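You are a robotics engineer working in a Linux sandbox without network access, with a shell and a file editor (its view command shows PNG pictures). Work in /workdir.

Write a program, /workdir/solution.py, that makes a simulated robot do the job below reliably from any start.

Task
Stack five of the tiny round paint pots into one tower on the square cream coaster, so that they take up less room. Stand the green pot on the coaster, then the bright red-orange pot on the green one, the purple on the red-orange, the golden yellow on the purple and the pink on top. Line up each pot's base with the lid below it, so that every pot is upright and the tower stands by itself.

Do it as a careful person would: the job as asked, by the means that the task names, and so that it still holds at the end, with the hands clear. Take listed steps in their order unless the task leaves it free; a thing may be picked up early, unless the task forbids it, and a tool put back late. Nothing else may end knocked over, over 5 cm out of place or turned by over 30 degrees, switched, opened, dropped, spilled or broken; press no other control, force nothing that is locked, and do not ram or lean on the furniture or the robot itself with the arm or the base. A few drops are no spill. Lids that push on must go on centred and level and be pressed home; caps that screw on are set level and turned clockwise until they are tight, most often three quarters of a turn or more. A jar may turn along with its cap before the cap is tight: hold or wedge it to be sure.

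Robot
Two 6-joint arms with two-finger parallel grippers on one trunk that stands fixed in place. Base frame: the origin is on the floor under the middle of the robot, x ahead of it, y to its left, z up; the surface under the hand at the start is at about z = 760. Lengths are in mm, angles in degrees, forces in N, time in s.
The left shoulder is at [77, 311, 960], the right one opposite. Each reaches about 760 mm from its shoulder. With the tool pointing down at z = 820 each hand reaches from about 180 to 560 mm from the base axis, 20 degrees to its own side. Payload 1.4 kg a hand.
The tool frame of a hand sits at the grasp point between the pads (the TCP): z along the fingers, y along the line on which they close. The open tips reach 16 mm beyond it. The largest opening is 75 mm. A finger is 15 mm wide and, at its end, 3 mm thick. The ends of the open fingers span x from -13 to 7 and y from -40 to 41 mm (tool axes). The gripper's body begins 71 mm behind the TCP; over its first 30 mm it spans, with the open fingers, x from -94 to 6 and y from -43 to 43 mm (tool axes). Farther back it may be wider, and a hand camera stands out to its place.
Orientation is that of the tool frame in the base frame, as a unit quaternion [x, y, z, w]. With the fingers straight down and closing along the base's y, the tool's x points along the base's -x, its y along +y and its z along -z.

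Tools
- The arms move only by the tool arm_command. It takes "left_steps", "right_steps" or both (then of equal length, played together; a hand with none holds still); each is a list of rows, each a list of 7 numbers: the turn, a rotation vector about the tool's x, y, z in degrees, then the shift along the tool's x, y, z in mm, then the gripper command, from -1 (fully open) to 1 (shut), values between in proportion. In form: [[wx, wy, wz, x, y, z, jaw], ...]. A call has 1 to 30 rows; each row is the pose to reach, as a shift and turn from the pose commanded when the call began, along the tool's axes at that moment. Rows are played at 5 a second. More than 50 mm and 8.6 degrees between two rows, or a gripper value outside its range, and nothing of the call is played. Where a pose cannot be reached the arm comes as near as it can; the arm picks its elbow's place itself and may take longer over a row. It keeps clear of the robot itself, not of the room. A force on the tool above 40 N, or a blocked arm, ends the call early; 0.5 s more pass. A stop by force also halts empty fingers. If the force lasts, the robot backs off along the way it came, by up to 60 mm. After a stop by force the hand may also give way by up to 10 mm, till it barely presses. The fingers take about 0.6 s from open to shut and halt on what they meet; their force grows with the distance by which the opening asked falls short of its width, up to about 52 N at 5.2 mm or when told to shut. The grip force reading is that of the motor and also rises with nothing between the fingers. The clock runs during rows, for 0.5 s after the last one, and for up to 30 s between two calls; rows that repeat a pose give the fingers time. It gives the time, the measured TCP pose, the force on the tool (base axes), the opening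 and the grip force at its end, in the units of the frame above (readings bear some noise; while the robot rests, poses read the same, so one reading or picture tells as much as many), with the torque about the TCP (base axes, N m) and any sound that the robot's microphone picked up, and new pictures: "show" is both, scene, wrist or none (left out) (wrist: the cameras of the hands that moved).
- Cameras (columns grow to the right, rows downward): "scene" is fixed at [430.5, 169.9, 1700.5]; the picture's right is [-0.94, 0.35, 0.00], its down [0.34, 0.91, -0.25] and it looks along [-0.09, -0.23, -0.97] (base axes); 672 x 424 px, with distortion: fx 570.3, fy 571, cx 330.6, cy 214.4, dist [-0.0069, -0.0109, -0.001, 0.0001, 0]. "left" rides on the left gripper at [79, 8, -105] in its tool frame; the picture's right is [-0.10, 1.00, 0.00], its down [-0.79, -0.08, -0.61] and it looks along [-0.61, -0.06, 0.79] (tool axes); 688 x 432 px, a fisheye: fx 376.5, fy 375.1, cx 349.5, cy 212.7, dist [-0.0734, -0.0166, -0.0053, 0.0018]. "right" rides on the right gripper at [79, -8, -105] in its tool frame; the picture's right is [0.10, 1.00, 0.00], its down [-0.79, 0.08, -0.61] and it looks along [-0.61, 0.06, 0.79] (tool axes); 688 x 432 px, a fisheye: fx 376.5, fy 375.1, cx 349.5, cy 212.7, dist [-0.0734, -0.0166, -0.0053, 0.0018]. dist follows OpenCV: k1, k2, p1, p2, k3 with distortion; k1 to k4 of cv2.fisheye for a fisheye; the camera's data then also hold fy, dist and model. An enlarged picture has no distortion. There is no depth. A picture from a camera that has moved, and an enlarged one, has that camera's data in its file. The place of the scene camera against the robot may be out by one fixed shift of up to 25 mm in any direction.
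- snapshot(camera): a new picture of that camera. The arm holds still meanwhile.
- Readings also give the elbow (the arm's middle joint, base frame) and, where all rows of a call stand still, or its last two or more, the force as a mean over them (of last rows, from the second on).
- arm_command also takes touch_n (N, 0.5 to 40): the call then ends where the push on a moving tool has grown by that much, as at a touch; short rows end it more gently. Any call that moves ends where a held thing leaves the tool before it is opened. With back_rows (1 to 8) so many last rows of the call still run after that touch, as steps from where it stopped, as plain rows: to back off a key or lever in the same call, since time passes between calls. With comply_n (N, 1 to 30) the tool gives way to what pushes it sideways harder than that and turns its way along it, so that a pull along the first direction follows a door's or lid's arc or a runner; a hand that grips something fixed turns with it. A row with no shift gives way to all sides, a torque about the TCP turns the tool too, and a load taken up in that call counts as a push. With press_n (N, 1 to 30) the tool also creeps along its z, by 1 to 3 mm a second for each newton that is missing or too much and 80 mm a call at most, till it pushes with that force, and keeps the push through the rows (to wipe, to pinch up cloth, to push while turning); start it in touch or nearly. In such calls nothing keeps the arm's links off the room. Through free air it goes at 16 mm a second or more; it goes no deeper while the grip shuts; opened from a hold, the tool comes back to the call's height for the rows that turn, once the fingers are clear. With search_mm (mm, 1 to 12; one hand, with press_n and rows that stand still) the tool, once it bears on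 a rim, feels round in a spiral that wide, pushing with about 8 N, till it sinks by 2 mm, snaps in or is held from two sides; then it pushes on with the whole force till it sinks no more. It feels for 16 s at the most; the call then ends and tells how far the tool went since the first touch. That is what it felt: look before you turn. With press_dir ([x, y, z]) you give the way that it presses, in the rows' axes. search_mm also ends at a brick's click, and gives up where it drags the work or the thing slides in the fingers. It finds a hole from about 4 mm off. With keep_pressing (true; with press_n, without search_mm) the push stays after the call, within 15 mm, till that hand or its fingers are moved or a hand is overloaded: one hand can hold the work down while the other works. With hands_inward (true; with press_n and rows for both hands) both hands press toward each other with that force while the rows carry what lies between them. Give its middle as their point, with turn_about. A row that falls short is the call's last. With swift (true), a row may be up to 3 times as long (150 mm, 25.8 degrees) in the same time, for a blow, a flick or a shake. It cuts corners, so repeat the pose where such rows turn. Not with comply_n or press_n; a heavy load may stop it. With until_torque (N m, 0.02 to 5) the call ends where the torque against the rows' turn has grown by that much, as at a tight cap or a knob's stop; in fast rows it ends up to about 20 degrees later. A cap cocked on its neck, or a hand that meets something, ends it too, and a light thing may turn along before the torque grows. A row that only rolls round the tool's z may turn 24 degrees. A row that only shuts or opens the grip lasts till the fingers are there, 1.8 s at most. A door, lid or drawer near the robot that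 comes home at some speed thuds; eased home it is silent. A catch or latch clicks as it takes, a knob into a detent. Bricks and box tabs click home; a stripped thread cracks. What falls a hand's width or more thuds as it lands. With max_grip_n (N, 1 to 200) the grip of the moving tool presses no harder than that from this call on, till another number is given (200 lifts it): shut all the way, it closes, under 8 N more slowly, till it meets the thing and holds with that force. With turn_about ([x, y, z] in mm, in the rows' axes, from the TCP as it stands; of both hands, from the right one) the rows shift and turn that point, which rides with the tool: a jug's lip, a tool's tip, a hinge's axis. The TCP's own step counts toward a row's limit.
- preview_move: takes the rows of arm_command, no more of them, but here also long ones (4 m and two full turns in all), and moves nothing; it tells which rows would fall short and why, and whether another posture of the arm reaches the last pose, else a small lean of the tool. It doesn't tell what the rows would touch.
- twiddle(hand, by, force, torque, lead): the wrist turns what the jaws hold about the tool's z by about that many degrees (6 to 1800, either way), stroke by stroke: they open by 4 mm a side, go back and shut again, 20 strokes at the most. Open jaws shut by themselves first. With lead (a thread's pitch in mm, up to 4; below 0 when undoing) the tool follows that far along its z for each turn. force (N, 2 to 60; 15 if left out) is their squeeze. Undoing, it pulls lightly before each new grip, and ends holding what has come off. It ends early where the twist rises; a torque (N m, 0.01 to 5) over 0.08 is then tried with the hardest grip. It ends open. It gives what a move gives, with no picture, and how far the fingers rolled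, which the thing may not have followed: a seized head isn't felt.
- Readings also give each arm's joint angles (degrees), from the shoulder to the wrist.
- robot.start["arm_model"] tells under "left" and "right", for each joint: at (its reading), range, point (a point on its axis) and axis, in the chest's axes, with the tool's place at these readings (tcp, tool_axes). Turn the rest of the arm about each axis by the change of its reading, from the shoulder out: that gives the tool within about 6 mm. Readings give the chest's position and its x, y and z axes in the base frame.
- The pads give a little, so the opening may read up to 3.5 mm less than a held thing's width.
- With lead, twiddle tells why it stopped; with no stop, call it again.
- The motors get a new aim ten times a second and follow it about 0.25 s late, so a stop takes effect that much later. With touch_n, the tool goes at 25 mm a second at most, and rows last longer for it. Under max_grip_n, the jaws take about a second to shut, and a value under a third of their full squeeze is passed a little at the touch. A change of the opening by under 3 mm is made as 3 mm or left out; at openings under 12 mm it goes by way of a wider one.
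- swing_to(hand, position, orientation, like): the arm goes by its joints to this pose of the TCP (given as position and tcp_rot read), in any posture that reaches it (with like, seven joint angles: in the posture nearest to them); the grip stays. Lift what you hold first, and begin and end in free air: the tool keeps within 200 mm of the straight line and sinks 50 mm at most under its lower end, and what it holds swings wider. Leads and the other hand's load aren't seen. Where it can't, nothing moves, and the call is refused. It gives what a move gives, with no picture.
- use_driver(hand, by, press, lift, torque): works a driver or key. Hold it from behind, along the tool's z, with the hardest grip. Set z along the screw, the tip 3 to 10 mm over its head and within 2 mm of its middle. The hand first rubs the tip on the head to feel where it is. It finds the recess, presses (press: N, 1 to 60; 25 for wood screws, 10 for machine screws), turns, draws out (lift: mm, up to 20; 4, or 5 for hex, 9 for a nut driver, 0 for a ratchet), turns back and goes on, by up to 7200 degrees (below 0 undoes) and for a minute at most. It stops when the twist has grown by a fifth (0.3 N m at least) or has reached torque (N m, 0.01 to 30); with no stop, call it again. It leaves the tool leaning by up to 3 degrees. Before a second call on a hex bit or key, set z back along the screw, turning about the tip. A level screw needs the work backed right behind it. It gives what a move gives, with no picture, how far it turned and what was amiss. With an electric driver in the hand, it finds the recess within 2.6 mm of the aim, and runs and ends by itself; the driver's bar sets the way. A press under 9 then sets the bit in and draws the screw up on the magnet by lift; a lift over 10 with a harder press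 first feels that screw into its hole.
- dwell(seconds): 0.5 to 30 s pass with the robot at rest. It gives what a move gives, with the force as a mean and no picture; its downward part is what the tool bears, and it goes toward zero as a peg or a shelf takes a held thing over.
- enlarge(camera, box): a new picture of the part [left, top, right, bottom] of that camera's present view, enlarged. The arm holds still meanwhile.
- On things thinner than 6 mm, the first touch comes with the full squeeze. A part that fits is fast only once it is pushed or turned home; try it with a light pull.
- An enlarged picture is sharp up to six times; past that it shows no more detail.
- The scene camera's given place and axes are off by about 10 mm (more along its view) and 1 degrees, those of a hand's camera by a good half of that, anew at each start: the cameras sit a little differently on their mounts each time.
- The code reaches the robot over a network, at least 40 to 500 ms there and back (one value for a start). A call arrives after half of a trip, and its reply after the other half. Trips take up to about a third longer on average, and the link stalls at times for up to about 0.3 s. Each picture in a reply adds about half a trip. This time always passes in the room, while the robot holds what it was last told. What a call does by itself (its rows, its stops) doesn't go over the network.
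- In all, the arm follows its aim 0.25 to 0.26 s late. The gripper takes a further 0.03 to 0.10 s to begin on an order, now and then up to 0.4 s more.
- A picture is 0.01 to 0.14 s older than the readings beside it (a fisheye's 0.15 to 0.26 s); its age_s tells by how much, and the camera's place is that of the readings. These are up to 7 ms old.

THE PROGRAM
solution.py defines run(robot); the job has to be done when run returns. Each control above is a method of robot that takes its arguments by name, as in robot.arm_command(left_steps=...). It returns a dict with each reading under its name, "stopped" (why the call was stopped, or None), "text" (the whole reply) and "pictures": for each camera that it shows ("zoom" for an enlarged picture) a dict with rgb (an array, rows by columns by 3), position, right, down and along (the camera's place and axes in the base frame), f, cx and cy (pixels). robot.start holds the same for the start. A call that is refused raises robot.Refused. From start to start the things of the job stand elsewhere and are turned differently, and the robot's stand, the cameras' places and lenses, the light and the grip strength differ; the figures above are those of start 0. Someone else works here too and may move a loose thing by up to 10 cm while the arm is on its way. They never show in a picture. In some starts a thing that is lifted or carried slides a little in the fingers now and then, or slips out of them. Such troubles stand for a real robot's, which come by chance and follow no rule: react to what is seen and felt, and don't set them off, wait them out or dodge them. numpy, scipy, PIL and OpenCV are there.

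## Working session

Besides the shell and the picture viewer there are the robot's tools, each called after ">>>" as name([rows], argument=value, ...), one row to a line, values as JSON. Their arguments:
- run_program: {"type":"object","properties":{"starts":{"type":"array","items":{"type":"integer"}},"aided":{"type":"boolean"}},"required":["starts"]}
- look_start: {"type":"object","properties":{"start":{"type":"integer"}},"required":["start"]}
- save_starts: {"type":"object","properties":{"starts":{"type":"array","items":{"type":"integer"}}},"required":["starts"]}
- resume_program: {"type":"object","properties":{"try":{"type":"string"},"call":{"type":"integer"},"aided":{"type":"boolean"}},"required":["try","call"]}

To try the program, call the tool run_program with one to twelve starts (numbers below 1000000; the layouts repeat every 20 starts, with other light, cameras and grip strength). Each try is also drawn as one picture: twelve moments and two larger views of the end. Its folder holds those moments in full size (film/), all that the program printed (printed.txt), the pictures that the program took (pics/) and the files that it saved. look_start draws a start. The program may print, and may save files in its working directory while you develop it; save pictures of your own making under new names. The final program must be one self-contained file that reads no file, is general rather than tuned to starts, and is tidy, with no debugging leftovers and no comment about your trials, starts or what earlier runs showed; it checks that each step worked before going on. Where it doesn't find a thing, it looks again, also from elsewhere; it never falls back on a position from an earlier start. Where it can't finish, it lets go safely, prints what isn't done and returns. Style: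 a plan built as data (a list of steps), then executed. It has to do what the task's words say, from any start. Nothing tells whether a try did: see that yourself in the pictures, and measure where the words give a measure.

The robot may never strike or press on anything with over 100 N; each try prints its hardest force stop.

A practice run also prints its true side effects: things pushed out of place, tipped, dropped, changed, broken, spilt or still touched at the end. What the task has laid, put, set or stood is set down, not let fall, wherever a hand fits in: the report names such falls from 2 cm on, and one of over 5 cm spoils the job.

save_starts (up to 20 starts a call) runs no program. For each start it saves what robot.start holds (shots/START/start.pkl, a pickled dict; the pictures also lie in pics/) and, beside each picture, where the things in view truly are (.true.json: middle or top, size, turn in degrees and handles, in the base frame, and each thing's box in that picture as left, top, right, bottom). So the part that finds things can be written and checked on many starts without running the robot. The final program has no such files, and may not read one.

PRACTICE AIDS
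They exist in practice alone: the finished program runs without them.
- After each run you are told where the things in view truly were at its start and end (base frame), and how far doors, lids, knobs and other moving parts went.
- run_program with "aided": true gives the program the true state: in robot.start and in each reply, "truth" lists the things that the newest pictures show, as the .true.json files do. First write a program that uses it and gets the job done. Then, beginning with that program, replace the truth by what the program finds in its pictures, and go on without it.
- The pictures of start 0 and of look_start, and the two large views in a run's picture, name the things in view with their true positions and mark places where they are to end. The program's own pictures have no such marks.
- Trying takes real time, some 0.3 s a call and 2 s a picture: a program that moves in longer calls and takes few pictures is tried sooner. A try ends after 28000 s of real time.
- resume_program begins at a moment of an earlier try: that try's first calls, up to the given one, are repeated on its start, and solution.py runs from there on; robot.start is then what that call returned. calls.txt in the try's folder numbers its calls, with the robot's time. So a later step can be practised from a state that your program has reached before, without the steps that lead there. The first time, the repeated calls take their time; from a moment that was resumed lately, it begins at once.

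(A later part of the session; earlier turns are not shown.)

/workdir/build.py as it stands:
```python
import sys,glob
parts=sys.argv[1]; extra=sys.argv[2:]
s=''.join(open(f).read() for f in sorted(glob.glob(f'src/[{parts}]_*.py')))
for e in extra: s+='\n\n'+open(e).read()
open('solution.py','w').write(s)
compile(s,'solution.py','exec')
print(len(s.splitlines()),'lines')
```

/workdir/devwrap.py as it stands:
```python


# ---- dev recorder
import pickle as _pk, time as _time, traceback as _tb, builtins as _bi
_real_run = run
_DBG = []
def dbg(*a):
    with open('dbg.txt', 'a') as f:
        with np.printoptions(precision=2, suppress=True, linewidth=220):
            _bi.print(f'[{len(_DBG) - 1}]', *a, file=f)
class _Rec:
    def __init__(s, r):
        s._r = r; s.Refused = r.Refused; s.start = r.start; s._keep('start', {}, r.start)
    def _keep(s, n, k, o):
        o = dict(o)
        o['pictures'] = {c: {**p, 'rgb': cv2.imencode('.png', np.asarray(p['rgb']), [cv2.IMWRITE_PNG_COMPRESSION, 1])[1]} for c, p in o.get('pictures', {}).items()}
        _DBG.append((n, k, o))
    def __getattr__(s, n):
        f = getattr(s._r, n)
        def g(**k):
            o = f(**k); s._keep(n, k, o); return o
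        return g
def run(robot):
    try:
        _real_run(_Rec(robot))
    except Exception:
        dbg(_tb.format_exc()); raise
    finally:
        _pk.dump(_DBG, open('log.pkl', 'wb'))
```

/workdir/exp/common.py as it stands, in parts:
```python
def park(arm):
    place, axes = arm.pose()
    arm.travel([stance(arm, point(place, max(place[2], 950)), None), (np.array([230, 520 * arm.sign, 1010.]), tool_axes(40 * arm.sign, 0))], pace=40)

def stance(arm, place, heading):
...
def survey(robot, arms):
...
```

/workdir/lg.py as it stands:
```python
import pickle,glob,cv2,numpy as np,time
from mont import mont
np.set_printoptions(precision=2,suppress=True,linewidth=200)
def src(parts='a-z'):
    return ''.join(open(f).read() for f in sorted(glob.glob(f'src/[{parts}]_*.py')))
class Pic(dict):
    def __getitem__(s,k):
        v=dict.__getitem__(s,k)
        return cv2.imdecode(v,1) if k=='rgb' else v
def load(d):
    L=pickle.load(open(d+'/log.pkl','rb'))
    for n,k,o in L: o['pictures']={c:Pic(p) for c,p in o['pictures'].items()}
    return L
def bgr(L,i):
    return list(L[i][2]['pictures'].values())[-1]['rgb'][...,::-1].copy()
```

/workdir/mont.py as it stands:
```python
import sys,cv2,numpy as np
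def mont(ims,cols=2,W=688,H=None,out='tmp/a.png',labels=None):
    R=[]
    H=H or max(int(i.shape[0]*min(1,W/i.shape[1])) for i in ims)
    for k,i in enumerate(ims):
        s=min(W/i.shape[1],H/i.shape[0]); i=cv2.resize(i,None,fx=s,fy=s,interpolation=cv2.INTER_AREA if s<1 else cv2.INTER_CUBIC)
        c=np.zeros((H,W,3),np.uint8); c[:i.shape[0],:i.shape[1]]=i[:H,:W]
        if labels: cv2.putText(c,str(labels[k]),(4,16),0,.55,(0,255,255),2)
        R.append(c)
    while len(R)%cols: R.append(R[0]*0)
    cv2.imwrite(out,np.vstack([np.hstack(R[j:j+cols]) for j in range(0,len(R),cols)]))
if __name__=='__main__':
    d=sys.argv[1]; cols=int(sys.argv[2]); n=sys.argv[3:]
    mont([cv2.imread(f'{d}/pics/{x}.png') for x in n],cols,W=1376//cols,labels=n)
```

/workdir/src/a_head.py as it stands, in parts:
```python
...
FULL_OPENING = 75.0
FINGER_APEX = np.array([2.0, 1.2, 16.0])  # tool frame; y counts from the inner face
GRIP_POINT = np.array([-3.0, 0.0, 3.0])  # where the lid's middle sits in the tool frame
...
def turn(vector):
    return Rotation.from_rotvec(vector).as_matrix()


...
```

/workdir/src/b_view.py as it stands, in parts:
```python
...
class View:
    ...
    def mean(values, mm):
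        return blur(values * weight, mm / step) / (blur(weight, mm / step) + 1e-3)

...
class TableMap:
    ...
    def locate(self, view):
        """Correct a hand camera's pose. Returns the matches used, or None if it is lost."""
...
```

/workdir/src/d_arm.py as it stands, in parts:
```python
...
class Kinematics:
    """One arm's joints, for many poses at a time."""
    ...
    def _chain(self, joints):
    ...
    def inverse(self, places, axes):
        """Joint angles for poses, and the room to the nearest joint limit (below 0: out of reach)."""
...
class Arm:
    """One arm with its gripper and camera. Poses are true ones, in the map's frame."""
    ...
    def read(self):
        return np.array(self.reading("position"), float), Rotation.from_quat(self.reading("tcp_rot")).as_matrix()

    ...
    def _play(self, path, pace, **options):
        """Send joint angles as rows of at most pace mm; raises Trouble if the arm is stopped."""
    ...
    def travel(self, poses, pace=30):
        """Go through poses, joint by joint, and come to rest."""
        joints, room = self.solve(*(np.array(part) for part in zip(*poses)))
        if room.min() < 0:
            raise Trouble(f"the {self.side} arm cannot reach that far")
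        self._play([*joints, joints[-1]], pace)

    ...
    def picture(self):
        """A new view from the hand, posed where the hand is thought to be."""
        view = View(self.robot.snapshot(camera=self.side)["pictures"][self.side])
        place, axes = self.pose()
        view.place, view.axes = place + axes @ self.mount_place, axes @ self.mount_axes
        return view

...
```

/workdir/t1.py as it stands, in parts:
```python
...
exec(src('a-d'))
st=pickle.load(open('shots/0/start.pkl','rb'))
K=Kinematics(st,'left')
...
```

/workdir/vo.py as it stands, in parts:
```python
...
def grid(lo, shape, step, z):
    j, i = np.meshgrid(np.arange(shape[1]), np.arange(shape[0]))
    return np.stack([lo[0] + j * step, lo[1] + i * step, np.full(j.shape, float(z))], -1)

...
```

View /workdir/tmp/a.png

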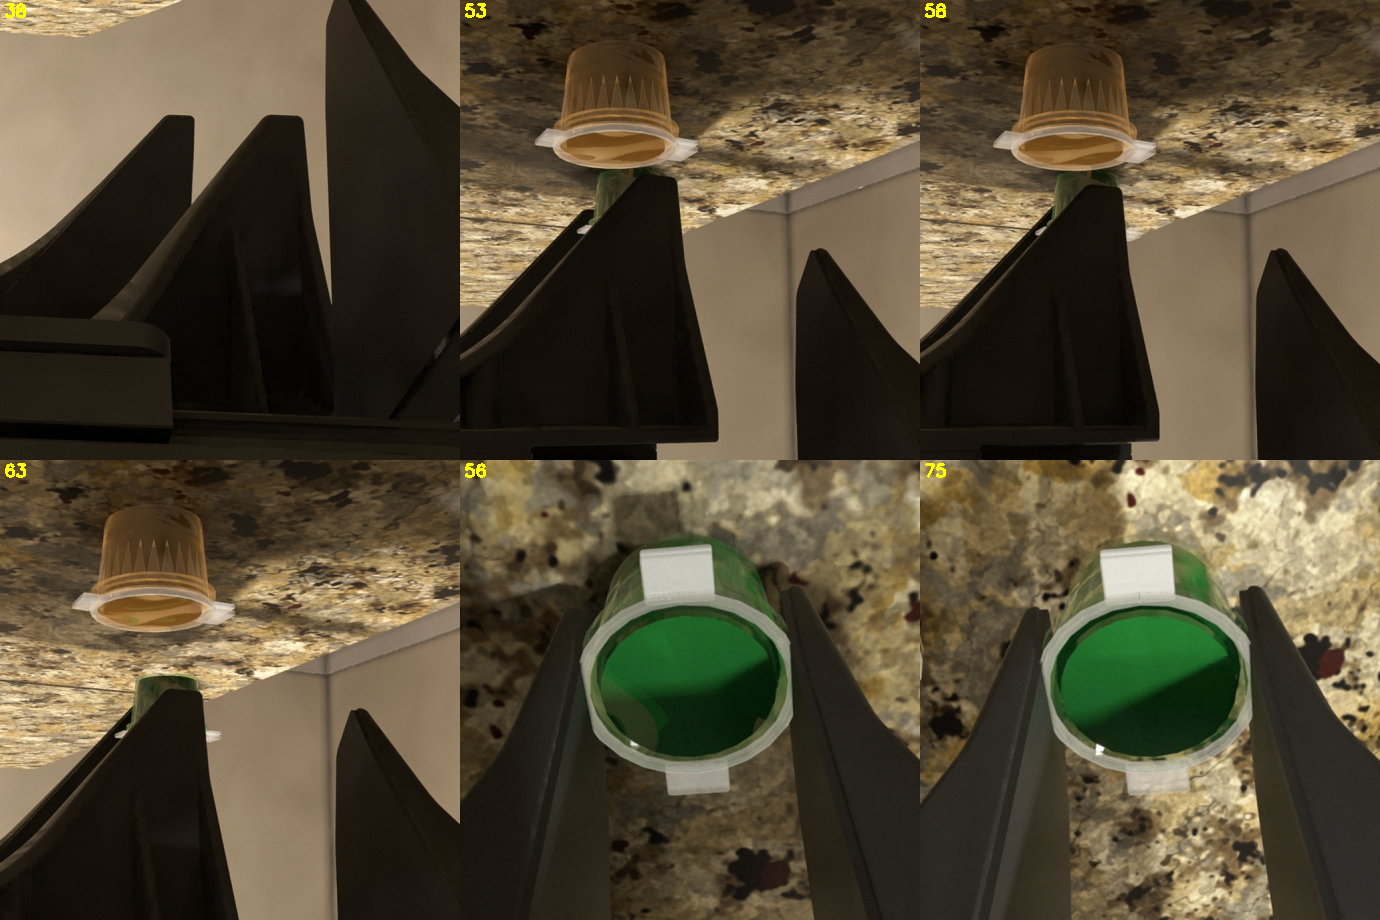

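```bash
cd /workdir && cat > exp/x3.py <<'EOF'
def run(robot):
    arms = [Arm(robot, s) for s in ("left", "right")]
    table, whole, tiles = survey(robot, arms)
    out = []
    for arm, place, heading in ((arms[0], (430, 20, 850), -40), (arms[1], (580, -40, 860), 0)):
        p, a = stance(arm, place, heading)
        a = a @ turn([0, np.radians(-5), 0])
        arm.travel([stance(arm, p + [-50, 0, 100], heading), (p, a)])
        q0 = arm.model.inverse(*arm.aim)[0][0]
        seq = [0, .5, 1, 1.5, 2, 2.2, 2.4, 2.4, 2.4, 2.5, 2.6, 2, 1.5, 1, .5, .25, 0, -.25, -.5, -.75, -1, -1, 0, 0, -1, -1.2, -.2, .6, .8, 1, 1.2, 1.4, .4, 1.4, .4, 1.6]
        for s in seq:
            q = q0 + s * arm.FRICTION * [1, 1, -1, 1, 1, 1]
            arm._play([q, q], 8)
            v = arm.picture(); m = table.locate(v)
            out.append((arm.side, s, q, arm.model.inverse(*arm.read())[0][0], arm.read(), v.place, v.axes, arm.mount_place, arm.mount_axes, arm.reply['time_s']))
        park(arm)
    _pk.dump(out, open('stair.pkl', 'wb'))
EOF
sed -i 's/FINGER_APEX = np.array(\[2.0, 1.2, 16.0\])/FINGER_APEX = np.array([5.0, 1.2, 16.0])/' src/a_head.py; python3 build.py a-d exp/common.py exp/x3.py devwrap.py
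```

```text
714 lines
```

>>> run_program(starts=[5,6], aided=true)

```text
start 5: the program ran to its end; ended at 241 s after 180 calls; force stops 0; side effects: none; picture: runs/006_start5/film.png
truly, at the start (base frame, mm): green paint pot middle [361.0, 64.0, 769.0], turned 135.0 degrees; square clay coaster middle [351.0, -114.0, 764.0], turned 29.0 degrees; orange paint pot middle [552.0, -99.0, 769.0], turned 135.0 degrees; purple paint pot middle [445.0, 49.0, 769.0], turned 135.0 degrees; yellow paint pot middle [332.0, -21.0, 769.0], turned 135.0 degrees; pink paint pot middle [495.0, -156.0, 769.0], turned 135.0 degrees; green paint pot lid middle [361.0, 63.0, 779.0], turned to -0.0 degrees (shut 0.0, open 150.0); tea light carton lid middle [347.0, -364.0, 829.0], turned to -0.0 degrees (shut 0.0, open 170.0); yellow paint pot lid middle [333.0, -22.0, 779.0], turned to -0.0 degrees (shut 0.0, open 150.0); lid middle [406.0, -395.0, 868.0], turned 135.0 degrees; purple paint pot lid middle [446.0, 49.0, 779.0], turned to -0.0 degrees (shut 0.0, open 150.0); tea light carton middle [346.0, -362.0, 794.0], turned 125.0 degrees; pink paint pot lid middle [495.0, -156.0, 779.0], turned to -0.0 degrees (shut 0.0, open 150.0); oil bottle middle [406.0, -395.0, 816.0], turned 135.0 degrees; toffee bag middle [489.0, -355.0, 785.0], turned 120.0 degrees; orange paint pot lid middle [552.0, -99.0, 779.0], turned to -0.0 degrees (shut 0.0, open 150.0)
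truly, at the end (base frame, mm): green paint pot middle [361.0, 64.0, 769.0], turned 135.0 degrees; square clay coaster middle [351.0, -114.0, 764.0], turned 29.0 degrees; orange paint pot middle [552.0, -99.0, 769.0], turned 135.0 degrees; purple paint pot middle [445.0, 49.0, 769.0], turned 135.0 degrees; yellow paint pot middle [332.0, -21.0, 769.0], turned 135.0 degrees; pink paint pot middle [495.0, -156.0, 769.0], turned 135.0 degrees; damp clay cup middle [206.0, -636.0, 789.0], turned 135.0 degrees; lid middle [406.0, -395.0, 868.0], turned 135.0 degrees; tea light carton lid middle [347.0, -364.0, 829.0], turned to -0.0 degrees (shut 0.0, open 170.0); ware board middle [191.0, -643.0, 764.0], turned 135.0 degrees; damp clay bowl middle [238.0, -709.0, 785.0], turned 135.0 degrees; tea light carton middle [346.0, -362.0, 794.0], turned 125.0 degrees; oil bottle middle [406.0, -395.0, 816.0], turned 135.0 degrees; wooden potter's rib middle [34.0, -643.0, 762.0], turned 155.0 degrees; wire loop tool middle [127.0, -733.0, 765.0], turned 139.0 degrees; brown paint pot lid middle [400.0, -683.0, 779.0], turned to -0.0 degrees (shut 0.0, open 150.0)
truly, parts that move: green paint pot lid turns from 0 (shut) to 150 (open) degrees: -0 at the start, -0 to -0 on the way, -0 at the end; tea light carton lid turns from 0 (shut) to 170 (open) degrees: -0 at the start, -0 to -0 on the way, -0 at the end; yellow paint pot lid turns from 0 (shut) to 150 (open) degrees: -0 at the start, -0 to -0 on the way, -0 at the end; purple paint pot lid turns from 0 (shut) to 150 (open) degrees: -0 at the start, -0 to -0 on the way, -0 at the end; pink paint pot lid turns from 0 (shut) to 150 (open) degrees: -0 at the start, -0 to -0 on the way, -0 at the end; orange paint pot lid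 turns from 0 (shut) to 150 (open) degrees: -0 at the start, -0 to -0 on the way, -0 at the end; brown paint pot lid turns from 0 (shut) to 150 (open) degrees: -0 at the start, -0 to -0 on the way, -0 at the end

start 6: the program crashed; ended at 36 s after 29 calls; force stops 0; side effects: none; picture: runs/006_start6/film.png
truly, at the start (base frame, mm): green paint pot middle [431.0, 64.0, 769.0], turned 135.0 degrees; square clay coaster middle [583.0, -24.0, 764.0], turned 21.0 degrees; orange paint pot middle [622.0, -99.0, 769.0], turned 135.0 degrees; purple paint pot middle [516.0, 49.0, 769.0], turned 135.0 degrees; yellow paint pot middle [403.0, -21.0, 769.0], turned 135.0 degrees; pink paint pot middle [566.0, -156.0, 769.0], turned 135.0 degrees; tea light carton lid middle [418.0, -364.0, 829.0], turned to -0.0 degrees (shut 0.0, open 170.0); lid middle [477.0, -395.0, 868.0], turned 135.0 degrees; tea light carton middle [417.0, -362.0, 794.0], turned 125.0 degrees; yellow paint pot lid middle [403.0, -22.0, 779.0], turned to -0.0 degrees (shut 0.0, open 150.0); oil bottle middle [477.0, -395.0, 816.0], turned 135.0 degrees; pink paint pot lid middle [566.0, -156.0, 779.0], turned to -0.0 degrees (shut 0.0, open 150.0); toffee bag middle [560.0, -355.0, 785.0], turned 120.0 degrees; green paint pot lid middle [432.0, 63.0, 779.0], turned to -0.0 degrees (shut 0.0, open 150.0); orange paint pot lid middle [623.0, -99.0, 779.0], turned to -0.0 degrees (shut 0.0, open 150.0); sticky note pad middle [643.0, -291.0, 784.0], turned 130.0 degrees
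truly, at the end (base frame, mm): green paint pot middle [431.0, 64.0, 769.0], turned 135.0 degrees; square clay coaster middle [583.0, -24.0, 764.0], turned 21.0 degrees; orange paint pot middle [622.0, -99.0, 769.0], turned 135.0 degrees; purple paint pot middle [516.0, 49.0, 769.0], turned 135.0 degrees; yellow paint pot middle [403.0, -21.0, 769.0], turned 135.0 degrees; pink paint pot middle [566.0, -156.0, 769.0], turned 135.0 degrees; yellow paint pot lid middle [403.0, -22.0, 779.0], turned to -0.0 degrees (shut 0.0, open 150.0); pink paint pot lid middle [566.0, -156.0, 779.0], turned to -0.0 degrees (shut 0.0, open 150.0); green paint pot lid middle [432.0, 63.0, 779.0], turned to -0.0 degrees (shut 0.0, open 150.0); purple paint pot lid middle [517.0, 49.0, 779.0], turned to -0.0 degrees (shut 0.0, open 150.0); orange paint pot lid middle [623.0, -99.0, 779.0], turned to -0.0 degrees (shut 0.0, open 150.0); tea light carton lid middle [418.0, -364.0, 829.0], turned to -0.0 degrees (shut 0.0, open 170.0); tea light carton middle [417.0, -362.0, 794.0], turned 125.0 degrees; lid middle [477.0, -395.0, 868.0], turned 135.0 degrees; lid middle [699.0, -234.0, 880.0], turned 129.0 degrees; toffee bag middle [560.0, -355.0, 785.0], turned 120.0 degrees
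truly, parts that move: tea light carton lid turns from 0 (shut) to 170 (open) degrees: -0 at the start, -0 to -0 on the way, -0 at the end; yellow paint pot lid turns from 0 (shut) to 150 (open) degrees: -0 at the start, -0 to -0 on the way, -0 at the end; pink paint pot lid turns from 0 (shut) to 150 (open) degrees: -0 at the start, -0 to -0 on the way, -0 at the end; green paint pot lid turns from 0 (shut) to 150 (open) degrees: -0 at the start, -0 to -0 on the way, -0 at the end; orange paint pot lid turns from 0 (shut) to 150 (open) degrees: -0 at the start, -0 to -0 on the way, -0 at the end; brown paint pot lid turns from 0 (shut) to 150 (open) degrees: -0 at the start, -0 to -0 on the way, -0 at the end; purple paint pot lid turns from 0 (shut) to 150 (open) degrees: -0 at the start, -0 to -0 on the way, -0 at the end
Traceback (most recent call last):
  File "solution.py", line 710, in run
    _real_run(_Rec(robot))
    ~~~~~~~~~^^^^^^^^^^^^^
  File "solution.py", line 669, in run
    table, whole, tiles = survey(robot, arms)
                          ~~~~~~^^^^^^^^^^^^^
  File "solution.py", line 655, in survey
    park(arm)
    ~~~~^^^^^
  File "solution.py", line 611, in park
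    arm.travel([stance(arm, point(place, max(place[2], 950)), None), (np.array([230, 520 * arm.sign, 1010.]), tool_axes(40 * arm.sign, 0))], pace=40)
    ~~~~~~~~~~^^^^^^^^^^^^^^^^^^^^^^^^^^^^^^^^^^^^^^^^^^^^^^^^^^^^^^^^^^^^^^^^^^^^^^^^^^^^^^^^^^^^^^^^^^^^^^^^^^^^^^^^^^^^^^^^^^^^^^^^^^^^^^^^^^^^^^^
  File "solution.py", line 556, in travel
    raise Trouble(f"the {self.side} arm cannot reach that far")
<run_path>.Trouble: the right arm cannot reach that far
```

```bash
cd /workdir && grep -h -E "apex|turn" runs/006*/dbg.txt; cat > t2.py <<'EOF'
from lg import *
exec(src('a-d'))
import matplotlib; matplotlib.use('Agg'); import matplotlib.pyplot as plt
fig,ax=plt.subplots(4,6,figsize=(16,10)); r=0
for d in sorted(glob.glob('runs/006*')):
    S=pickle.load(open(d+'/stair.pkl','rb')); st=pickle.load(open('shots/0/start.pkl','rb'))
    for side in('left','right'):
        K=Kinematics(load(d)[0][2],side)
        s=[x for x in S if x[0]==side]
        A=np.degrees([x[2] for x in s]); Q=np.degrees([x[3] for x in s])
        ax_=[x[6]@x[8].T for x in s]; pl=[x[5]-a@x[7] for x,a in zip(s,ax_)]
        sh=np.mean([p-x[4][0] for p,x in zip(pl,s)],0); tw=Rotation.from_matrix([a@x[4][1].T for a,x in zip(ax_,s)]).mean().as_matrix()
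        V=np.degrees(K.inverse(np.array(pl)-sh,tw.T@np.array(ax_))[0])
        print(d,side,'seen-read sd',np.std([p-x[4][0] for p,x in zip(pl,s)],0))
        for j in range(6):
            ax[r,j].plot(A[:,j]-A[0,j],Q[:,j]-A[0,j],'.-',lw=.5); ax[r,j].plot(A[:,j]-A[0,j],V[:,j]-A[0,j],'.-',lw=.5); ax[r,j].grid(); ax[r,j].set_title(f'{side} j{j}',fontsize=8)
        r+=1
plt.tight_layout(); plt.savefig('tmp/a.png',dpi=85)
EOF
python3 t2.py
```

```text
[20] apex True [  78.56    8.19 -104.31] [  83.8     5.47 -114.66]
[30] apex True [  79.17   -7.46 -105.04] [  71.34   -5.8  -102.86]
[31] scene turn [-0.06  0.93  0.  ]
[19] apex True [  78.76    6.91 -104.3 ] [ 73.56   9.79 -94.57]
[29] apex True [  79.38   -7.76 -105.08] [ 75.46  -4.12 -92.56]Traceback (most recent call last):
  File "/workdir/t2.py", line 3, in <module>
    import matplotlib; matplotlib.use('Agg'); import matplotlib.pyplot as plt
    ^^^^^^^^^^^^^^^^^
ModuleNotFoundError: No module named 'matplotlib'
```

```bash
cd /workdir && cat > t2.py <<'EOF'
from lg import *
exec(src('a-d'))
for d in ['runs/006_start5']:
    S=pickle.load(open(d+'/stair.pkl','rb'))
    for side in('left','right'):
        K=Kinematics(load(d)[0][2],side)
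        s=[x for x in S if x[0]==side]
        A=np.degrees([x[2] for x in s]); Q=np.degrees([x[3] for x in s])
        ax_=[x[6]@x[8].T for x in s]; pl=[x[5]-a@x[7] for x,a in zip(s,ax_)]
        sh=np.mean([p-x[4][0] for p,x in zip(pl,s)],0); tw=Rotation.from_matrix([a@x[4][1].T for a,x in zip(ax_,s)]).mean().as_matrix()
        V=np.degrees(K.inverse(np.array(pl)-sh,tw.T@np.array(ax_))[0])
        print(d,side,'seen-read sd',np.std([p-x[4][0] for p,x in zip(pl,s)],0))
        for i,x in enumerate(s):
            print(f'{x[1]:5.2f}',' | '.join(f'{A[i,j]-A[0,j]:5.2f} {Q[i,j]-A[0,j]:5.2f} {V[i,j]-A[0,j]:5.2f}' for j in range(6)),(pl[i]-pl[0]).round(1))
EOF
python3 t2.py
```

```text
runs/006_start5 left seen-read sd [0.56 0.69 0.24]
 0.00  0.00  0.09  0.21 |  0.00 -1.62 -1.62 |  0.00  1.10  1.06 |  0.00 -0.34 -0.29 |  0.00  0.11  0.06 |  0.00  0.35  0.35 [0. 0. 0.]
 0.50  0.11  0.16  0.23 |  0.40 -0.93 -1.07 | -0.25  0.87  1.04 |  0.15 -0.09 -0.21 |  0.06  0.14  0.10 |  0.12  0.42  0.38 [-1.1  0.9 -4.1]
 1.00  0.22  0.25  0.23 |  0.80 -0.70 -0.84 | -0.50  0.83  1.01 |  0.30 -0.02 -0.20 |  0.12  0.19  0.12 |  0.25  0.40  0.40 [-1.4  1.1 -5.8]
 1.50  0.33  0.23  0.25 |  1.20  0.47  0.43 | -0.75 -0.48 -0.41 |  0.45  0.55  0.50 |  0.18  0.06  0.15 |  0.37  0.39  0.42 [-0.4  0.2 -9.5]
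 2.00  0.44  0.37  0.26 |  1.60  0.55  0.47 | -1.00 -0.57 -0.40 |  0.60  0.63  0.49 |  0.24  0.29  0.34 |  0.50  0.52  0.51 [-0.2  0.6 -9.9]
 2.20  0.48  0.36  0.27 |  1.76  0.61  0.51 | -1.10 -0.51 -0.39 |  0.66  0.52  0.45 |  0.26  0.29  0.34 |  0.55  0.51  0.51 [ -0.2   0.5 -10.2]
 2.40  0.53  0.39  0.27 |  1.92  0.64  0.57 | -1.20 -0.46 -0.39 |  0.72  0.33  0.29 |  0.29  0.32  0.33 |  0.60  0.54  0.51 [  0.2   0.2 -10.7]
 2.40  0.53  0.38  0.28 |  1.92  0.62  0.58 | -1.20 -0.41 -0.39 |  0.72  0.29  0.30 |  0.29  0.32  0.34 |  0.60  0.53  0.51 [  0.1   0.1 -10.8]
 2.40  0.53  0.39  0.28 |  1.92  0.60  0.60 | -1.20 -0.35 -0.39 |  0.72  0.25  0.30 |  0.29  0.32  0.34 |  0.60  0.54  0.51 [  0.    0.1 -10.9]
 2.50  0.55  0.42  0.29 |  2.00  0.83  0.78 | -1.25 -0.48 -0.42 |  0.75  0.40  0.31 |  0.30  0.37  0.35 |  0.62  0.57  0.52 [ -0.2   0.3 -12.2]
 2.60  0.57  0.42  0.30 |  2.08  0.84  0.78 | -1.30 -0.46 -0.40 |  0.78  0.38  0.30 |  0.31  0.37  0.35 |  0.65  0.57  0.52 [ -0.3   0.3 -12.3]
 2.00  0.44  0.35  0.30 |  1.60  0.95  0.81 | -1.00 -0.78 -0.55 |  0.60  0.69  0.46 |  0.24  0.33  0.36 |  0.50  0.50  0.53 [ -0.3   0.3 -11.9]
 1.50  0.33  0.24  0.30 |  1.20  0.97  0.99 | -0.75 -1.26 -1.32 |  0.45  0.90  0.90 |  0.18  0.28  0.34 |  0.37  0.39  0.51 [  0.8  -0.7 -10. ]
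 1.00  0.22  0.24  0.29 |  0.80  1.03  0.97 | -0.50 -1.16 -1.04 |  0.30  0.64  0.50 |  0.12  0.32  0.32 |  0.25  0.54  0.51 [  1.1  -0.9 -11.2]
 0.50  0.11  0.08  0.21 |  0.40  0.93  1.00 | -0.25 -1.02 -1.10 |  0.15  0.53  0.56 |  0.06  0.09  0.08 |  0.12  0.49  0.48 [  1.1  -0.9 -11.2]
 0.25  0.05  0.08  0.20 |  0.20  0.93  0.99 | -0.12 -1.02 -1.08 |  0.07  0.53  0.55 |  0.03  0.09  0.08 |  0.06  0.49  0.48 [  1.1  -0.8 -11.2]
 0.00  0.00  0.14  0.20 |  0.00  0.97  0.90 |  0.00 -0.63 -0.45 |  0.00  0.35  0.18 |  0.00  0.13  0.11 |  0.00  0.19  0.25 [  0.2   0.2 -13.1]
-0.25 -0.06  0.14  0.20 | -0.20  0.94  0.88 |  0.13 -0.61 -0.43 | -0.07  0.37  0.18 | -0.03  0.13  0.11 | -0.06  0.20  0.22 [  0.3   0.2 -13. ]
-0.50 -0.11  0.02  0.15 | -0.40 -0.06  0.19 |  0.25  0.98  0.57 | -0.15 -0.73 -0.41 | -0.06  0.03  0.06 | -0.12  0.18  0.21 [ -0.3   1.  -11.9]
-0.75 -0.17 -0.09  0.08 | -0.60  0.09  0.19 |  0.38  0.66  0.53 | -0.23 -0.31 -0.21 | -0.09  0.07  0.08 | -0.19  0.22  0.18 [ -0.4   1.9 -11.7]
-1.00 -0.22 -0.10  0.07 | -0.80  0.10  0.17 |  0.50  0.59  0.52 | -0.30 -0.25 -0.22 | -0.12  0.07  0.08 | -0.25  0.21  0.17 [ -0.2   1.9 -11.5]
-1.00 -0.22 -0.10  0.06 | -0.80  0.14  0.16 |  0.50  0.48  0.50 | -0.30 -0.18 -0.21 | -0.12  0.07  0.07 | -0.25  0.21  0.17 [ -0.1   1.9 -11.3]
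 0.00  0.00 -0.01  0.06 |  0.00  0.14  0.13 |  0.00  0.68  0.72 |  0.00 -0.28 -0.30 |  0.00  0.04  0.02 |  0.00  0.15  0.17 [ -0.7   2.2 -12. ]
 0.00  0.00 -0.03  0.06 |  0.00 -0.03  0.12 |  0.00  0.94  0.71 |  0.00 -0.51 -0.31 |  0.00 -0.04  0.02 |  0.00  0.13  0.17 [ -0.6   2.2 -11.9]
-1.00 -0.22 -0.14  0.04 | -0.80  0.01  0.08 |  0.50  0.77  0.73 | -0.30 -0.49 -0.41 | -0.12 -0.01  0.00 | -0.25  0.13  0.16 [ -0.2   1.9 -11.7]
-1.20 -0.26 -0.22 -0.06 | -0.96 -0.10  0.08 |  0.60  0.95  0.70 | -0.36 -0.56 -0.34 | -0.14 -0.02  0.01 | -0.30  0.04  0.11 [  0.2   2.7 -11.6]
-0.20 -0.04  0.05 -0.07 | -0.16 -0.03  0.06 |  0.10  0.63  0.59 | -0.06 -0.28 -0.21 | -0.02  0.11  0.05 | -0.05  0.10  0.11 [  0.4   2.8 -10.9]
 0.60  0.13  0.01 -0.07 |  0.48  0.01  0.09 | -0.30  0.04 -0.10 |  0.18  0.13  0.28 |  0.07  0.03  0.03 |  0.15  0.07  0.10 [ 1.3  2.  -8.2]
 0.80  0.18  0.03 -0.07 |  0.64  0.05  0.09 | -0.40 -0.03 -0.11 |  0.24  0.17  0.28 |  0.10  0.03  0.03 |  0.20  0.08  0.10 [ 1.3  2.  -8.2]
 1.00  0.22  0.03 -0.06 |  0.80  0.05  0.10 | -0.50 -0.02 -0.12 |  0.30  0.15  0.28 |  0.12  0.03  0.03 |  0.25  0.08  0.10 [ 1.3  1.9 -8.3]
 1.20  0.26  0.06 -0.06 |  0.96  0.17  0.11 | -0.60 -0.17 -0.12 |  0.36  0.20  0.16 |  0.14  0.03  0.02 |  0.30  0.11  0.09 [ 1.6  1.6 -8.4]
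 1.40  0.31  0.06 -0.06 |  1.12  0.26  0.12 | -0.70 -0.30 -0.12 |  0.42  0.23  0.09 |  0.17  0.03  0.02 |  0.35  0.11  0.09 [ 1.8  1.4 -8.5]
 0.40  0.09  0.05 -0.06 |  0.32  0.18  0.13 | -0.20 -0.19 -0.15 |  0.12  0.09  0.05 |  0.05  0.06  0.01 |  0.10  0.10  0.09 [ 2.1  1.1 -8.4]
 1.40  0.31  0.08 -0.05 |  1.12  0.10  0.14 | -0.70 -0.01 -0.13 |  0.42 -0.16 -0.03 |  0.17 -0.01  0.00 |  0.35  0.14  0.10 [ 2.2  0.9 -8.6]
 0.40  0.09 -0.03 -0.04 |  0.32  0.15  0.12 | -0.20 -0.00  0.10 |  0.12  0.04 -0.04 |  0.05  0.03  0.02 |  0.10  0.13  0.11 [ 1.3  1.6 -9.4]
 1.60  0.35  0.10 -0.03 |  1.28  0.17  0.19 | -0.80  0.35  0.21 |  0.48 -0.20 -0.06 |  0.19  0.11  0.04 |  0.40  0.15  0.12 [  0.9   1.9 -10.3]
runs/006_start5 right seen-read sd [0.48 0.9  0.49]
 0.00  0.00  0.30  0.44 |  0.00 -1.15 -0.92 |  0.00  1.66  1.29 |  0.00 -0.79 -0.59 |  0.00 -0.21 -0.17 |  0.00  0.38  0.36 [0. 0. 0.]
 0.50  0.11  0.32  0.43 |  0.40 -1.04 -0.89 | -0.25  1.83  1.48 |  0.15 -1.06 -0.80 |  0.06 -0.20 -0.16 |  0.12  0.40  0.37 [ 0.1 -0.1 -1.1]
 1.00  0.22  0.35  0.42 |  0.80 -0.93 -0.87 | -0.50  1.69  1.47 |  0.30 -1.03 -0.84 |  0.12 -0.21 -0.15 |  0.25  0.32  0.37 [ 0.3 -0.  -1.2]
 1.50  0.33  0.40  0.41 |  1.20  0.11  0.04 | -0.75  0.07  0.14 |  0.45  0.18  0.09 |  0.18 -0.29 -0.17 |  0.38  0.31  0.34 [ 0.4 -0.  -3.3]
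 2.00  0.44  0.48  0.42 |  1.60  0.15  0.16 | -1.00  0.22  0.15 |  0.60  0.00  0.01 |  0.24 -0.26 -0.17 |  0.50  0.39  0.34 [ 0.5  0.  -4.5]
 2.20  0.48  0.53  0.42 |  1.76  1.25  1.18 | -1.10 -1.09 -1.10 |  0.66  0.86  0.89 |  0.26 -0.05 -0.09 |  0.55  0.57  0.51 [ 0.4 -0.1 -8.1]
 2.40  0.53  0.53  0.42 |  1.92  1.34  1.20 | -1.20 -1.28 -1.12 |  0.72  0.97  0.89 |  0.29 -0.05 -0.08 |  0.60  0.57  0.52 [ 0.4 -0.1 -8.1]
 2.40  0.53  0.53  0.42 |  1.92  1.34  1.22 | -1.20 -1.26 -1.15 |  0.72  0.94  0.91 |  0.29 -0.05 -0.08 |  0.60  0.57  0.52 [ 0.4 -0.1 -8.2]
 2.40  0.53  0.53  0.42 |  1.92  1.34  1.22 | -1.20 -1.24 -1.14 |  0.72  0.92  0.90 |  0.29 -0.05 -0.08 |  0.60  0.57  0.52 [ 0.4 -0.1 -8.2]
 2.50  0.55  0.53  0.42 |  2.00  1.34  1.26 | -1.25 -1.22 -1.18 |  0.75  0.90  0.93 |  0.30 -0.05 -0.09 |  0.62  0.57  0.52 [ 0.4 -0.1 -8.3]
 2.60  0.57  0.53  0.42 |  2.08  1.34  1.27 | -1.30 -1.20 -1.18 |  0.78  0.88  0.93 |  0.31 -0.05 -0.08 |  0.65  0.57  0.52 [ 0.4 -0.1 -8.5]
 2.00  0.44  0.45  0.43 |  1.60  1.48  1.51 | -1.00 -1.90 -2.04 |  0.60  1.18  1.32 |  0.24 -0.07 -0.05 |  0.50  0.47  0.54 [ 1.7  0.7 -6.5]
 1.50  0.33  0.53  0.43 |  1.20  1.69  1.62 | -0.75 -1.11 -0.91 |  0.45  0.40  0.33 |  0.18  0.10  0.02 |  0.38  0.53  0.52 [  1.1   0.1 -12.5]
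 1.00  0.22  0.31  0.41 |  0.80  1.76  1.69 | -0.50 -0.64 -0.40 |  0.30  0.47  0.29 |  0.12 -0.04 -0.00 |  0.25  0.50  0.49 [ -0.7  -1.1 -15.9]
 0.50  0.11  0.28  0.39 |  0.40  1.11  1.13 | -0.25 -0.15 -0.08 |  0.15 -0.01 -0.05 |  0.06  0.03  0.02 |  0.12  0.42  0.47 [  0.4  -0.8 -12. ]
 0.25  0.05  0.27  0.38 |  0.20  1.03  1.08 | -0.12 -0.26 -0.28 |  0.07  0.18  0.18 |  0.03  0.03  0.03 |  0.06  0.40  0.46 [  0.4  -0.9 -10.8]
 0.00  0.00  0.21  0.33 |  0.00  1.09  1.08 |  0.00 -0.44 -0.31 |  0.00  0.29  0.19 |  0.00  0.01  0.02 |  0.00  0.35  0.44 [  0.7  -1.3 -10.6]
-0.25 -0.05  0.18  0.28 | -0.20  1.03  1.05 |  0.12 -0.36 -0.31 | -0.08  0.43  0.37 | -0.03  0.06 -0.00 | -0.06  0.44  0.40 [  0.4  -2.  -10.6]
-0.50 -0.11  0.15  0.27 | -0.40  0.36  0.31 |  0.25  0.47  0.75 | -0.15 -0.23 -0.44 | -0.06  0.09  0.01 | -0.12  0.47  0.42 [ 0.6 -2.1 -8.6]
-0.75 -0.16  0.08  0.20 | -0.60  0.27  0.28 |  0.38  0.51  0.68 | -0.23 -0.21 -0.35 | -0.09  0.07  0.02 | -0.19  0.41  0.40 [ 0.9 -2.7 -8. ]
-1.00 -0.22 -0.02  0.11 | -0.80  0.27  0.24 |  0.50  0.16  0.42 | -0.30  0.11 -0.15 | -0.12  0.03  0.01 | -0.25  0.31  0.34 [ 1.6 -3.3 -6.5]
-1.00 -0.22 -0.03  0.10 | -0.80  0.25  0.23 |  0.50  0.22  0.41 | -0.30  0.07 -0.14 | -0.12  0.03  0.01 | -0.25  0.31  0.34 [ 1.7 -3.4 -6.3]
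 0.00  0.00  0.06  0.08 |  0.00 -0.12 -0.02 |  0.00  2.00  1.80 |  0.00 -1.06 -0.94 |  0.00  0.03  0.00 |  0.00  0.30  0.33 [ -0.2  -4.6 -10.7]
 0.00  0.00  0.04  0.09 |  0.00  0.00 -0.04 |  0.00  1.43  1.58 |  0.00 -0.76 -0.95 |  0.00 -0.00  0.02 |  0.00  0.40  0.34 [ 0.8 -4.1 -9.3]
-1.00 -0.22 -0.03  0.08 | -0.80 -0.20 -0.21 |  0.50  0.15  0.26 | -0.30  0.06 -0.05 | -0.12 -0.02  0.01 | -0.25 -0.08 -0.02 [ 2.7 -3.3 -1.5]
-1.20 -0.26 -0.04  0.07 | -0.96 -0.41 -0.25 |  0.60  1.02  0.88 | -0.36 -0.45 -0.39 | -0.14  0.02 -0.00 | -0.30 -0.09 -0.04 [ 1.7 -4.  -4.2]
-0.20 -0.04 -0.00  0.06 | -0.16 -0.56 -0.36 |  0.10  0.53  0.10 | -0.06 -0.12  0.19 | -0.02 -0.06  0.01 | -0.05 -0.06 -0.03 [ 2.7 -3.5  0.5]
 0.60  0.13  0.12  0.07 |  0.48 -0.38 -0.24 | -0.30  0.98  0.71 |  0.18 -0.74 -0.51 |  0.07 -0.03  0.02 |  0.15 -0.05 -0.02 [ 2.8 -3.4 -3.2]
 0.80  0.18  0.17  0.06 |  0.64  0.20  0.05 | -0.40 -0.43 -0.35 |  0.24  0.61  0.52 |  0.10 -0.05  0.01 |  0.20 -0.08 -0.04 [ 2.5 -3.6 -1.2]
 1.00  0.22  0.14  0.07 |  0.80  0.01  0.06 | -0.50 -0.28 -0.46 |  0.30  0.29  0.45 |  0.12  0.02  0.02 |  0.25 -0.03 -0.03 [ 3.1 -3.2 -0.7]
 1.20  0.26  0.16  0.07 |  0.96  0.12  0.16 | -0.60  0.03 -0.12 |  0.36  0.13  0.25 |  0.14  0.02 -0.00 |  0.30  0.01 -0.03 [ 2.5 -3.6 -3.2]
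 1.40  0.31  0.19  0.07 |  1.12  0.13  0.18 | -0.70  0.32  0.17 |  0.42 -0.18 -0.03 |  0.17  0.01 -0.00 |  0.35 -0.08 -0.04 [ 2.4 -3.6 -4.7]
 0.40  0.09  0.06  0.07 |  0.32  0.16  0.17 | -0.20  0.16  0.13 |  0.12  0.06  0.10 |  0.05 -0.05 -0.00 |  0.10  0.05  0.08 [ 2.  -3.7 -4.5]
 1.40  0.31  0.21  0.07 |  1.12  0.40  0.29 | -0.70  0.59  0.83 |  0.42 -0.43 -0.58 |  0.17  0.02 -0.01 |  0.35  0.08  0.08 [ 1.7 -3.8 -8.7]
 0.40  0.09  0.18  0.08 |  0.32  0.06  0.11 | -0.20 -0.13 -0.28 |  0.12  0.20  0.27 |  0.05  0.00  0.01 |  0.10  0.13  0.09 [ 3.  -3.1 -1.9]
 1.60  0.35  0.27  0.08 |  1.28  0.42  0.27 | -0.80 -0.25  0.00 |  0.48  0.23  0.07 |  0.19  0.01  0.00 |  0.40  0.13  0.10 [ 2.4 -3.3 -4.7]
```

```bash
cd /workdir && cat > t3.py <<'EOF'
from lg import *
exec(src('a-d'))
d='runs/006_start5'
S=pickle.load(open(d+'/stair.pkl','rb')); L=load(d)
side='right'
K=Kinematics(L[0][2],side)
s=[x for x in S if x[0]==side]
calls=[o for n,k,o in L if n=='arm_command' and side+'_steps' in k]
by={o['time_s']:o for o in calls}
q0=s[0][2]
for x in s:
    o=by[x[9]]; q=x[3]
    tcp,tool,piv,hin=K._chain(q[None])
    J=np.concatenate([np.cross(hin,tcp[:,None]-piv)/1000,hin],2)[0]
    tau=J@np.r_[o[side+'_wrist_force'],o[side+'_moment']]
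    ja=np.delete(o[side+'_joint angles'],2)
    print(f'{x[1]:5.2f} t{x[9]:.1f}',' | '.join(f'{np.degrees(x[2]-q0)[j]:5.2f} {ja[j]-np.degrees(q0[j]):5.2f} e{np.degrees(x[2][j])-ja[j]:5.2f} T{tau[j]:5.2f}' for j in range(4)))
print(calls[-5]['text'])
EOF
python3 t3.py; sed -n 100,112p runs/006_start5/calls.txt | cut -c1-300
```

```text
 0.00 t147.1  0.00  0.31 e-0.31 T 0.36 |  0.00 -0.89 e 0.89 T-0.28 |  0.00  1.24 e-1.24 T-0.19 |  0.00 -0.53 e 0.53 T-0.07
 0.50 t149.5  0.11  0.31 e-0.20 T 0.06 |  0.40 -0.89 e 1.29 T 0.35 | -0.25  1.54 e-1.79 T 0.48 |  0.15 -0.73 e 0.88 T 0.37
 1.00 t152.0  0.22  0.41 e-0.19 T-0.28 |  0.80 -0.89 e 1.69 T-0.12 | -0.50  1.54 e-2.04 T 0.22 |  0.30 -0.83 e 1.13 T 0.36
 1.50 t154.5  0.33  0.41 e-0.08 T 0.05 |  1.20  0.11 e 1.09 T 0.26 | -0.75  0.14 e-0.89 T 0.89 |  0.45  0.07 e 0.38 T 0.95
 2.00 t156.9  0.44  0.51 e-0.07 T-0.26 |  1.60  0.21 e 1.39 T-0.33 | -1.00  0.04 e-1.04 T 0.04 |  0.60  0.07 e 0.53 T 0.26
 2.20 t159.4  0.48  0.51 e-0.03 T-0.14 |  1.76  1.21 e 0.55 T 1.24 | -1.10 -1.06 e-0.04 T 2.21 |  0.66  0.97 e-0.31 T 1.99
 2.40 t161.9  0.53  0.51 e 0.02 T-0.56 |  1.92  1.31 e 0.61 T 0.24 | -1.20 -1.26 e 0.06 T 0.84 |  0.72  0.97 e-0.25 T 0.91
 2.40 t164.3  0.53  0.51 e 0.02 T 0.63 |  1.92  1.31 e 0.61 T 0.33 | -1.20 -1.26 e 0.06 T 0.66 |  0.72  0.97 e-0.25 T 0.63
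 2.40 t166.7  0.53  0.51 e 0.02 T-0.20 |  1.92  1.31 e 0.61 T 0.28 | -1.20 -1.26 e 0.06 T 0.66 |  0.72  0.97 e-0.25 T 0.65
 2.50 t169.2  0.55  0.51 e 0.04 T 0.65 |  2.00  1.31 e 0.69 T-0.07 | -1.25 -1.26 e 0.01 T 0.48 |  0.75  0.97 e-0.22 T 0.67
 2.60 t171.6  0.57  0.51 e 0.06 T-0.02 |  2.08  1.31 e 0.77 T-0.08 | -1.30 -1.26 e-0.04 T 0.16 |  0.78  0.97 e-0.19 T 0.25
 2.00 t174.0  0.44  0.51 e-0.07 T 0.39 |  1.60  1.61 e-0.01 T 0.10 | -1.00 -2.16 e 1.16 T 0.63 |  0.60  1.37 e-0.77 T 0.73
 1.50 t176.7  0.33  0.51 e-0.18 T 0.18 |  1.20  1.71 e-0.51 T-1.43 | -0.75 -1.16 e 0.41 T-3.28 |  0.45  0.47 e-0.02 T-3.19
 1.00 t179.1  0.22  0.31 e-0.09 T 0.20 |  0.80  1.71 e-0.91 T 0.01 | -0.50 -0.46 e-0.04 T-0.46 |  0.30  0.37 e-0.07 T-0.59
 0.50 t181.5  0.11  0.31 e-0.20 T 0.47 |  0.40  1.11 e-0.71 T 0.03 | -0.25 -0.16 e-0.09 T-0.70 |  0.15  0.07 e 0.08 T-0.91
 0.25 t183.9  0.05  0.31 e-0.26 T 0.05 |  0.20  1.01 e-0.81 T 1.32 | -0.12 -0.36 e 0.23 T 0.66 |  0.08  0.27 e-0.19 T 0.01
 0.00 t186.4  0.00  0.21 e-0.21 T 0.18 |  0.00  1.11 e-1.11 T 0.36 |  0.00 -0.36 e 0.36 T-0.34 |  0.00  0.27 e-0.27 T-0.65
-0.25 t188.8 -0.05  0.21 e-0.27 T-0.06 | -0.20  1.01 e-1.21 T 1.00 |  0.12 -0.36 e 0.48 T 0.58 | -0.08  0.47 e-0.54 T 0.10
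-0.50 t191.3 -0.11  0.11 e-0.22 T 0.16 | -0.40  0.31 e-0.71 T-0.91 |  0.25  0.64 e-0.39 T-2.07 | -0.15 -0.33 e 0.18 T-2.00
-0.75 t193.8 -0.16  0.11 e-0.28 T-0.10 | -0.60  0.21 e-0.81 T-0.87 |  0.38  0.64 e-0.27 T-1.71 | -0.22 -0.33 e 0.11 T-1.57
-1.00 t196.3 -0.22  0.01 e-0.23 T 0.87 | -0.80  0.11 e-0.91 T-0.66 |  0.50  0.44 e 0.06 T-1.93 | -0.30 -0.13 e-0.17 T-2.00
-1.00 t198.8 -0.22  0.01 e-0.23 T-0.13 | -0.80  0.11 e-0.91 T 0.10 |  0.50  0.44 e 0.06 T-0.53 | -0.30 -0.13 e-0.17 T-0.74
 0.00 t201.3  0.00  0.01 e-0.01 T 0.05 |  0.00 -0.09 e 0.09 T 1.68 |  0.00  1.94 e-1.94 T 2.48 |  0.00 -0.93 e 0.93 T 1.97
 0.00 t203.9  0.00  0.11 e-0.11 T 0.36 |  0.00 -0.19 e 0.19 T 0.92 |  0.00  1.74 e-1.74 T 1.06 |  0.00 -1.03 e 1.03 T 0.74
-1.00 t206.4 -0.22  0.01 e-0.23 T-0.09 | -0.80 -0.29 e-0.51 T 0.15 |  0.50  0.34 e 0.16 T-0.28 | -0.30 -0.03 e-0.27 T-0.46
-1.20 t208.9 -0.26  0.01 e-0.27 T 0.26 | -0.96 -0.39 e-0.57 T-1.35 |  0.60  0.94 e-0.34 T-2.38 | -0.36 -0.33 e-0.03 T-2.09
-0.20 t211.4 -0.04  0.01 e-0.05 T 0.27 | -0.16 -0.39 e 0.23 T 1.01 |  0.10  0.24 e-0.14 T 2.04 | -0.06  0.17 e-0.23 T 1.90
 0.60 t213.9  0.13  0.11 e 0.02 T 0.22 |  0.48 -0.29 e 0.77 T-0.59 | -0.30  0.74 e-1.04 T-0.49 |  0.18 -0.53 e 0.71 T-0.24
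 0.80 t216.5  0.18  0.21 e-0.03 T-0.50 |  0.64  0.01 e 0.63 T 1.92 | -0.40 -0.16 e-0.24 T 3.42 |  0.24  0.47 e-0.23 T 3.06
 1.00 t219.0  0.22  0.21 e 0.01 T-0.42 |  0.80  0.11 e 0.69 T-0.94 | -0.50 -0.46 e-0.04 T-0.45 |  0.30  0.47 e-0.17 T 0.03
 1.20 t221.5  0.26  0.21 e 0.05 T 0.26 |  0.96  0.21 e 0.75 T-0.12 | -0.60 -0.06 e-0.54 T 0.19 |  0.36  0.17 e 0.19 T 0.31
 1.40 t223.9  0.31  0.21 e 0.10 T-0.04 |  1.12  0.21 e 0.91 T-1.16 | -0.70  0.14 e-0.84 T-1.10 |  0.42 -0.03 e 0.45 T-0.64
 0.40 t226.4  0.09  0.11 e-0.02 T 0.49 |  0.32  0.11 e 0.21 T 0.10 | -0.20  0.14 e-0.34 T 0.07 |  0.12  0.07 e 0.05 T 0.02
 1.40 t228.9  0.31  0.21 e 0.10 T-0.00 |  1.12  0.31 e 0.81 T-0.79 | -0.70  0.84 e-1.54 T-1.52 |  0.42 -0.63 e 1.05 T-1.38
 0.40 t231.4  0.09  0.21 e-0.12 T 0.43 |  0.32  0.11 e 0.21 T 0.75 | -0.20 -0.16 e-0.04 T 1.48 |  0.12  0.27 e-0.15 T 1.37
 1.60 t233.9  0.35  0.31 e 0.04 T-0.09 |  1.28  0.21 e 1.07 T-0.29 | -0.80  0.04 e-0.84 T 0.10 |  0.48  0.07 e 0.41 T 0.30
time_s: 226.4
left_position: [214.6, 509.4, 997.9]
left_tcp_rot: [-0.284, 0.959, 0.004, 0.005]
left_wrist_force: [0.2, 0.8, -0.1]
left_moment: [0.02, 0.01, 0.0]
left_grip_width: 75.1
left_grasp_force: 0.1
left_joint angles: [-50.6, 5.9, 0.0, 94.2, 79.2, 90.1, -17.5]
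left_elbow: [89.9, 335.9, 1222.9]
right_position: [546.2, -42.2, 859.0]
right_tcp_rot: [0.021, 0.978, 0.021, 0.205]
right_wrist_force: [-0.5, 0.7, -0.2]
right_moment: [0.02, -0.01, 0.02]
right_grip_width: 75.1
right_grasp_force: 0.1
right_joint angles: [28.6, 57.8, 0.0, 46.6, 53.6, 99.5, 29.2]
right_elbow: [274.1, -182.9, 1101.1]
right joints allow a turn about the tool's z of: [90.0, -150.0]
chest position: [-0.1, 0.1, 960.0]
chest axes: [[1.0, 0.0, 0.0], [0.0, 1.0, 0.0], [0.0, 0.0, 1.0]]
100 127.9 s snapshot
101 129.8 s arm_command
102 129.9 s snapshot
103 131.8 s arm_command
104 132.0 s snapshot
105 138.1 s arm_command
106 144.9 s arm_command
107 146.0 s arm_command
108 147.1 s arm_command
109 147.3 s snapshot
110 149.5 s arm_command
111 149.7 s snapshot
112 152.0 s arm_command
```

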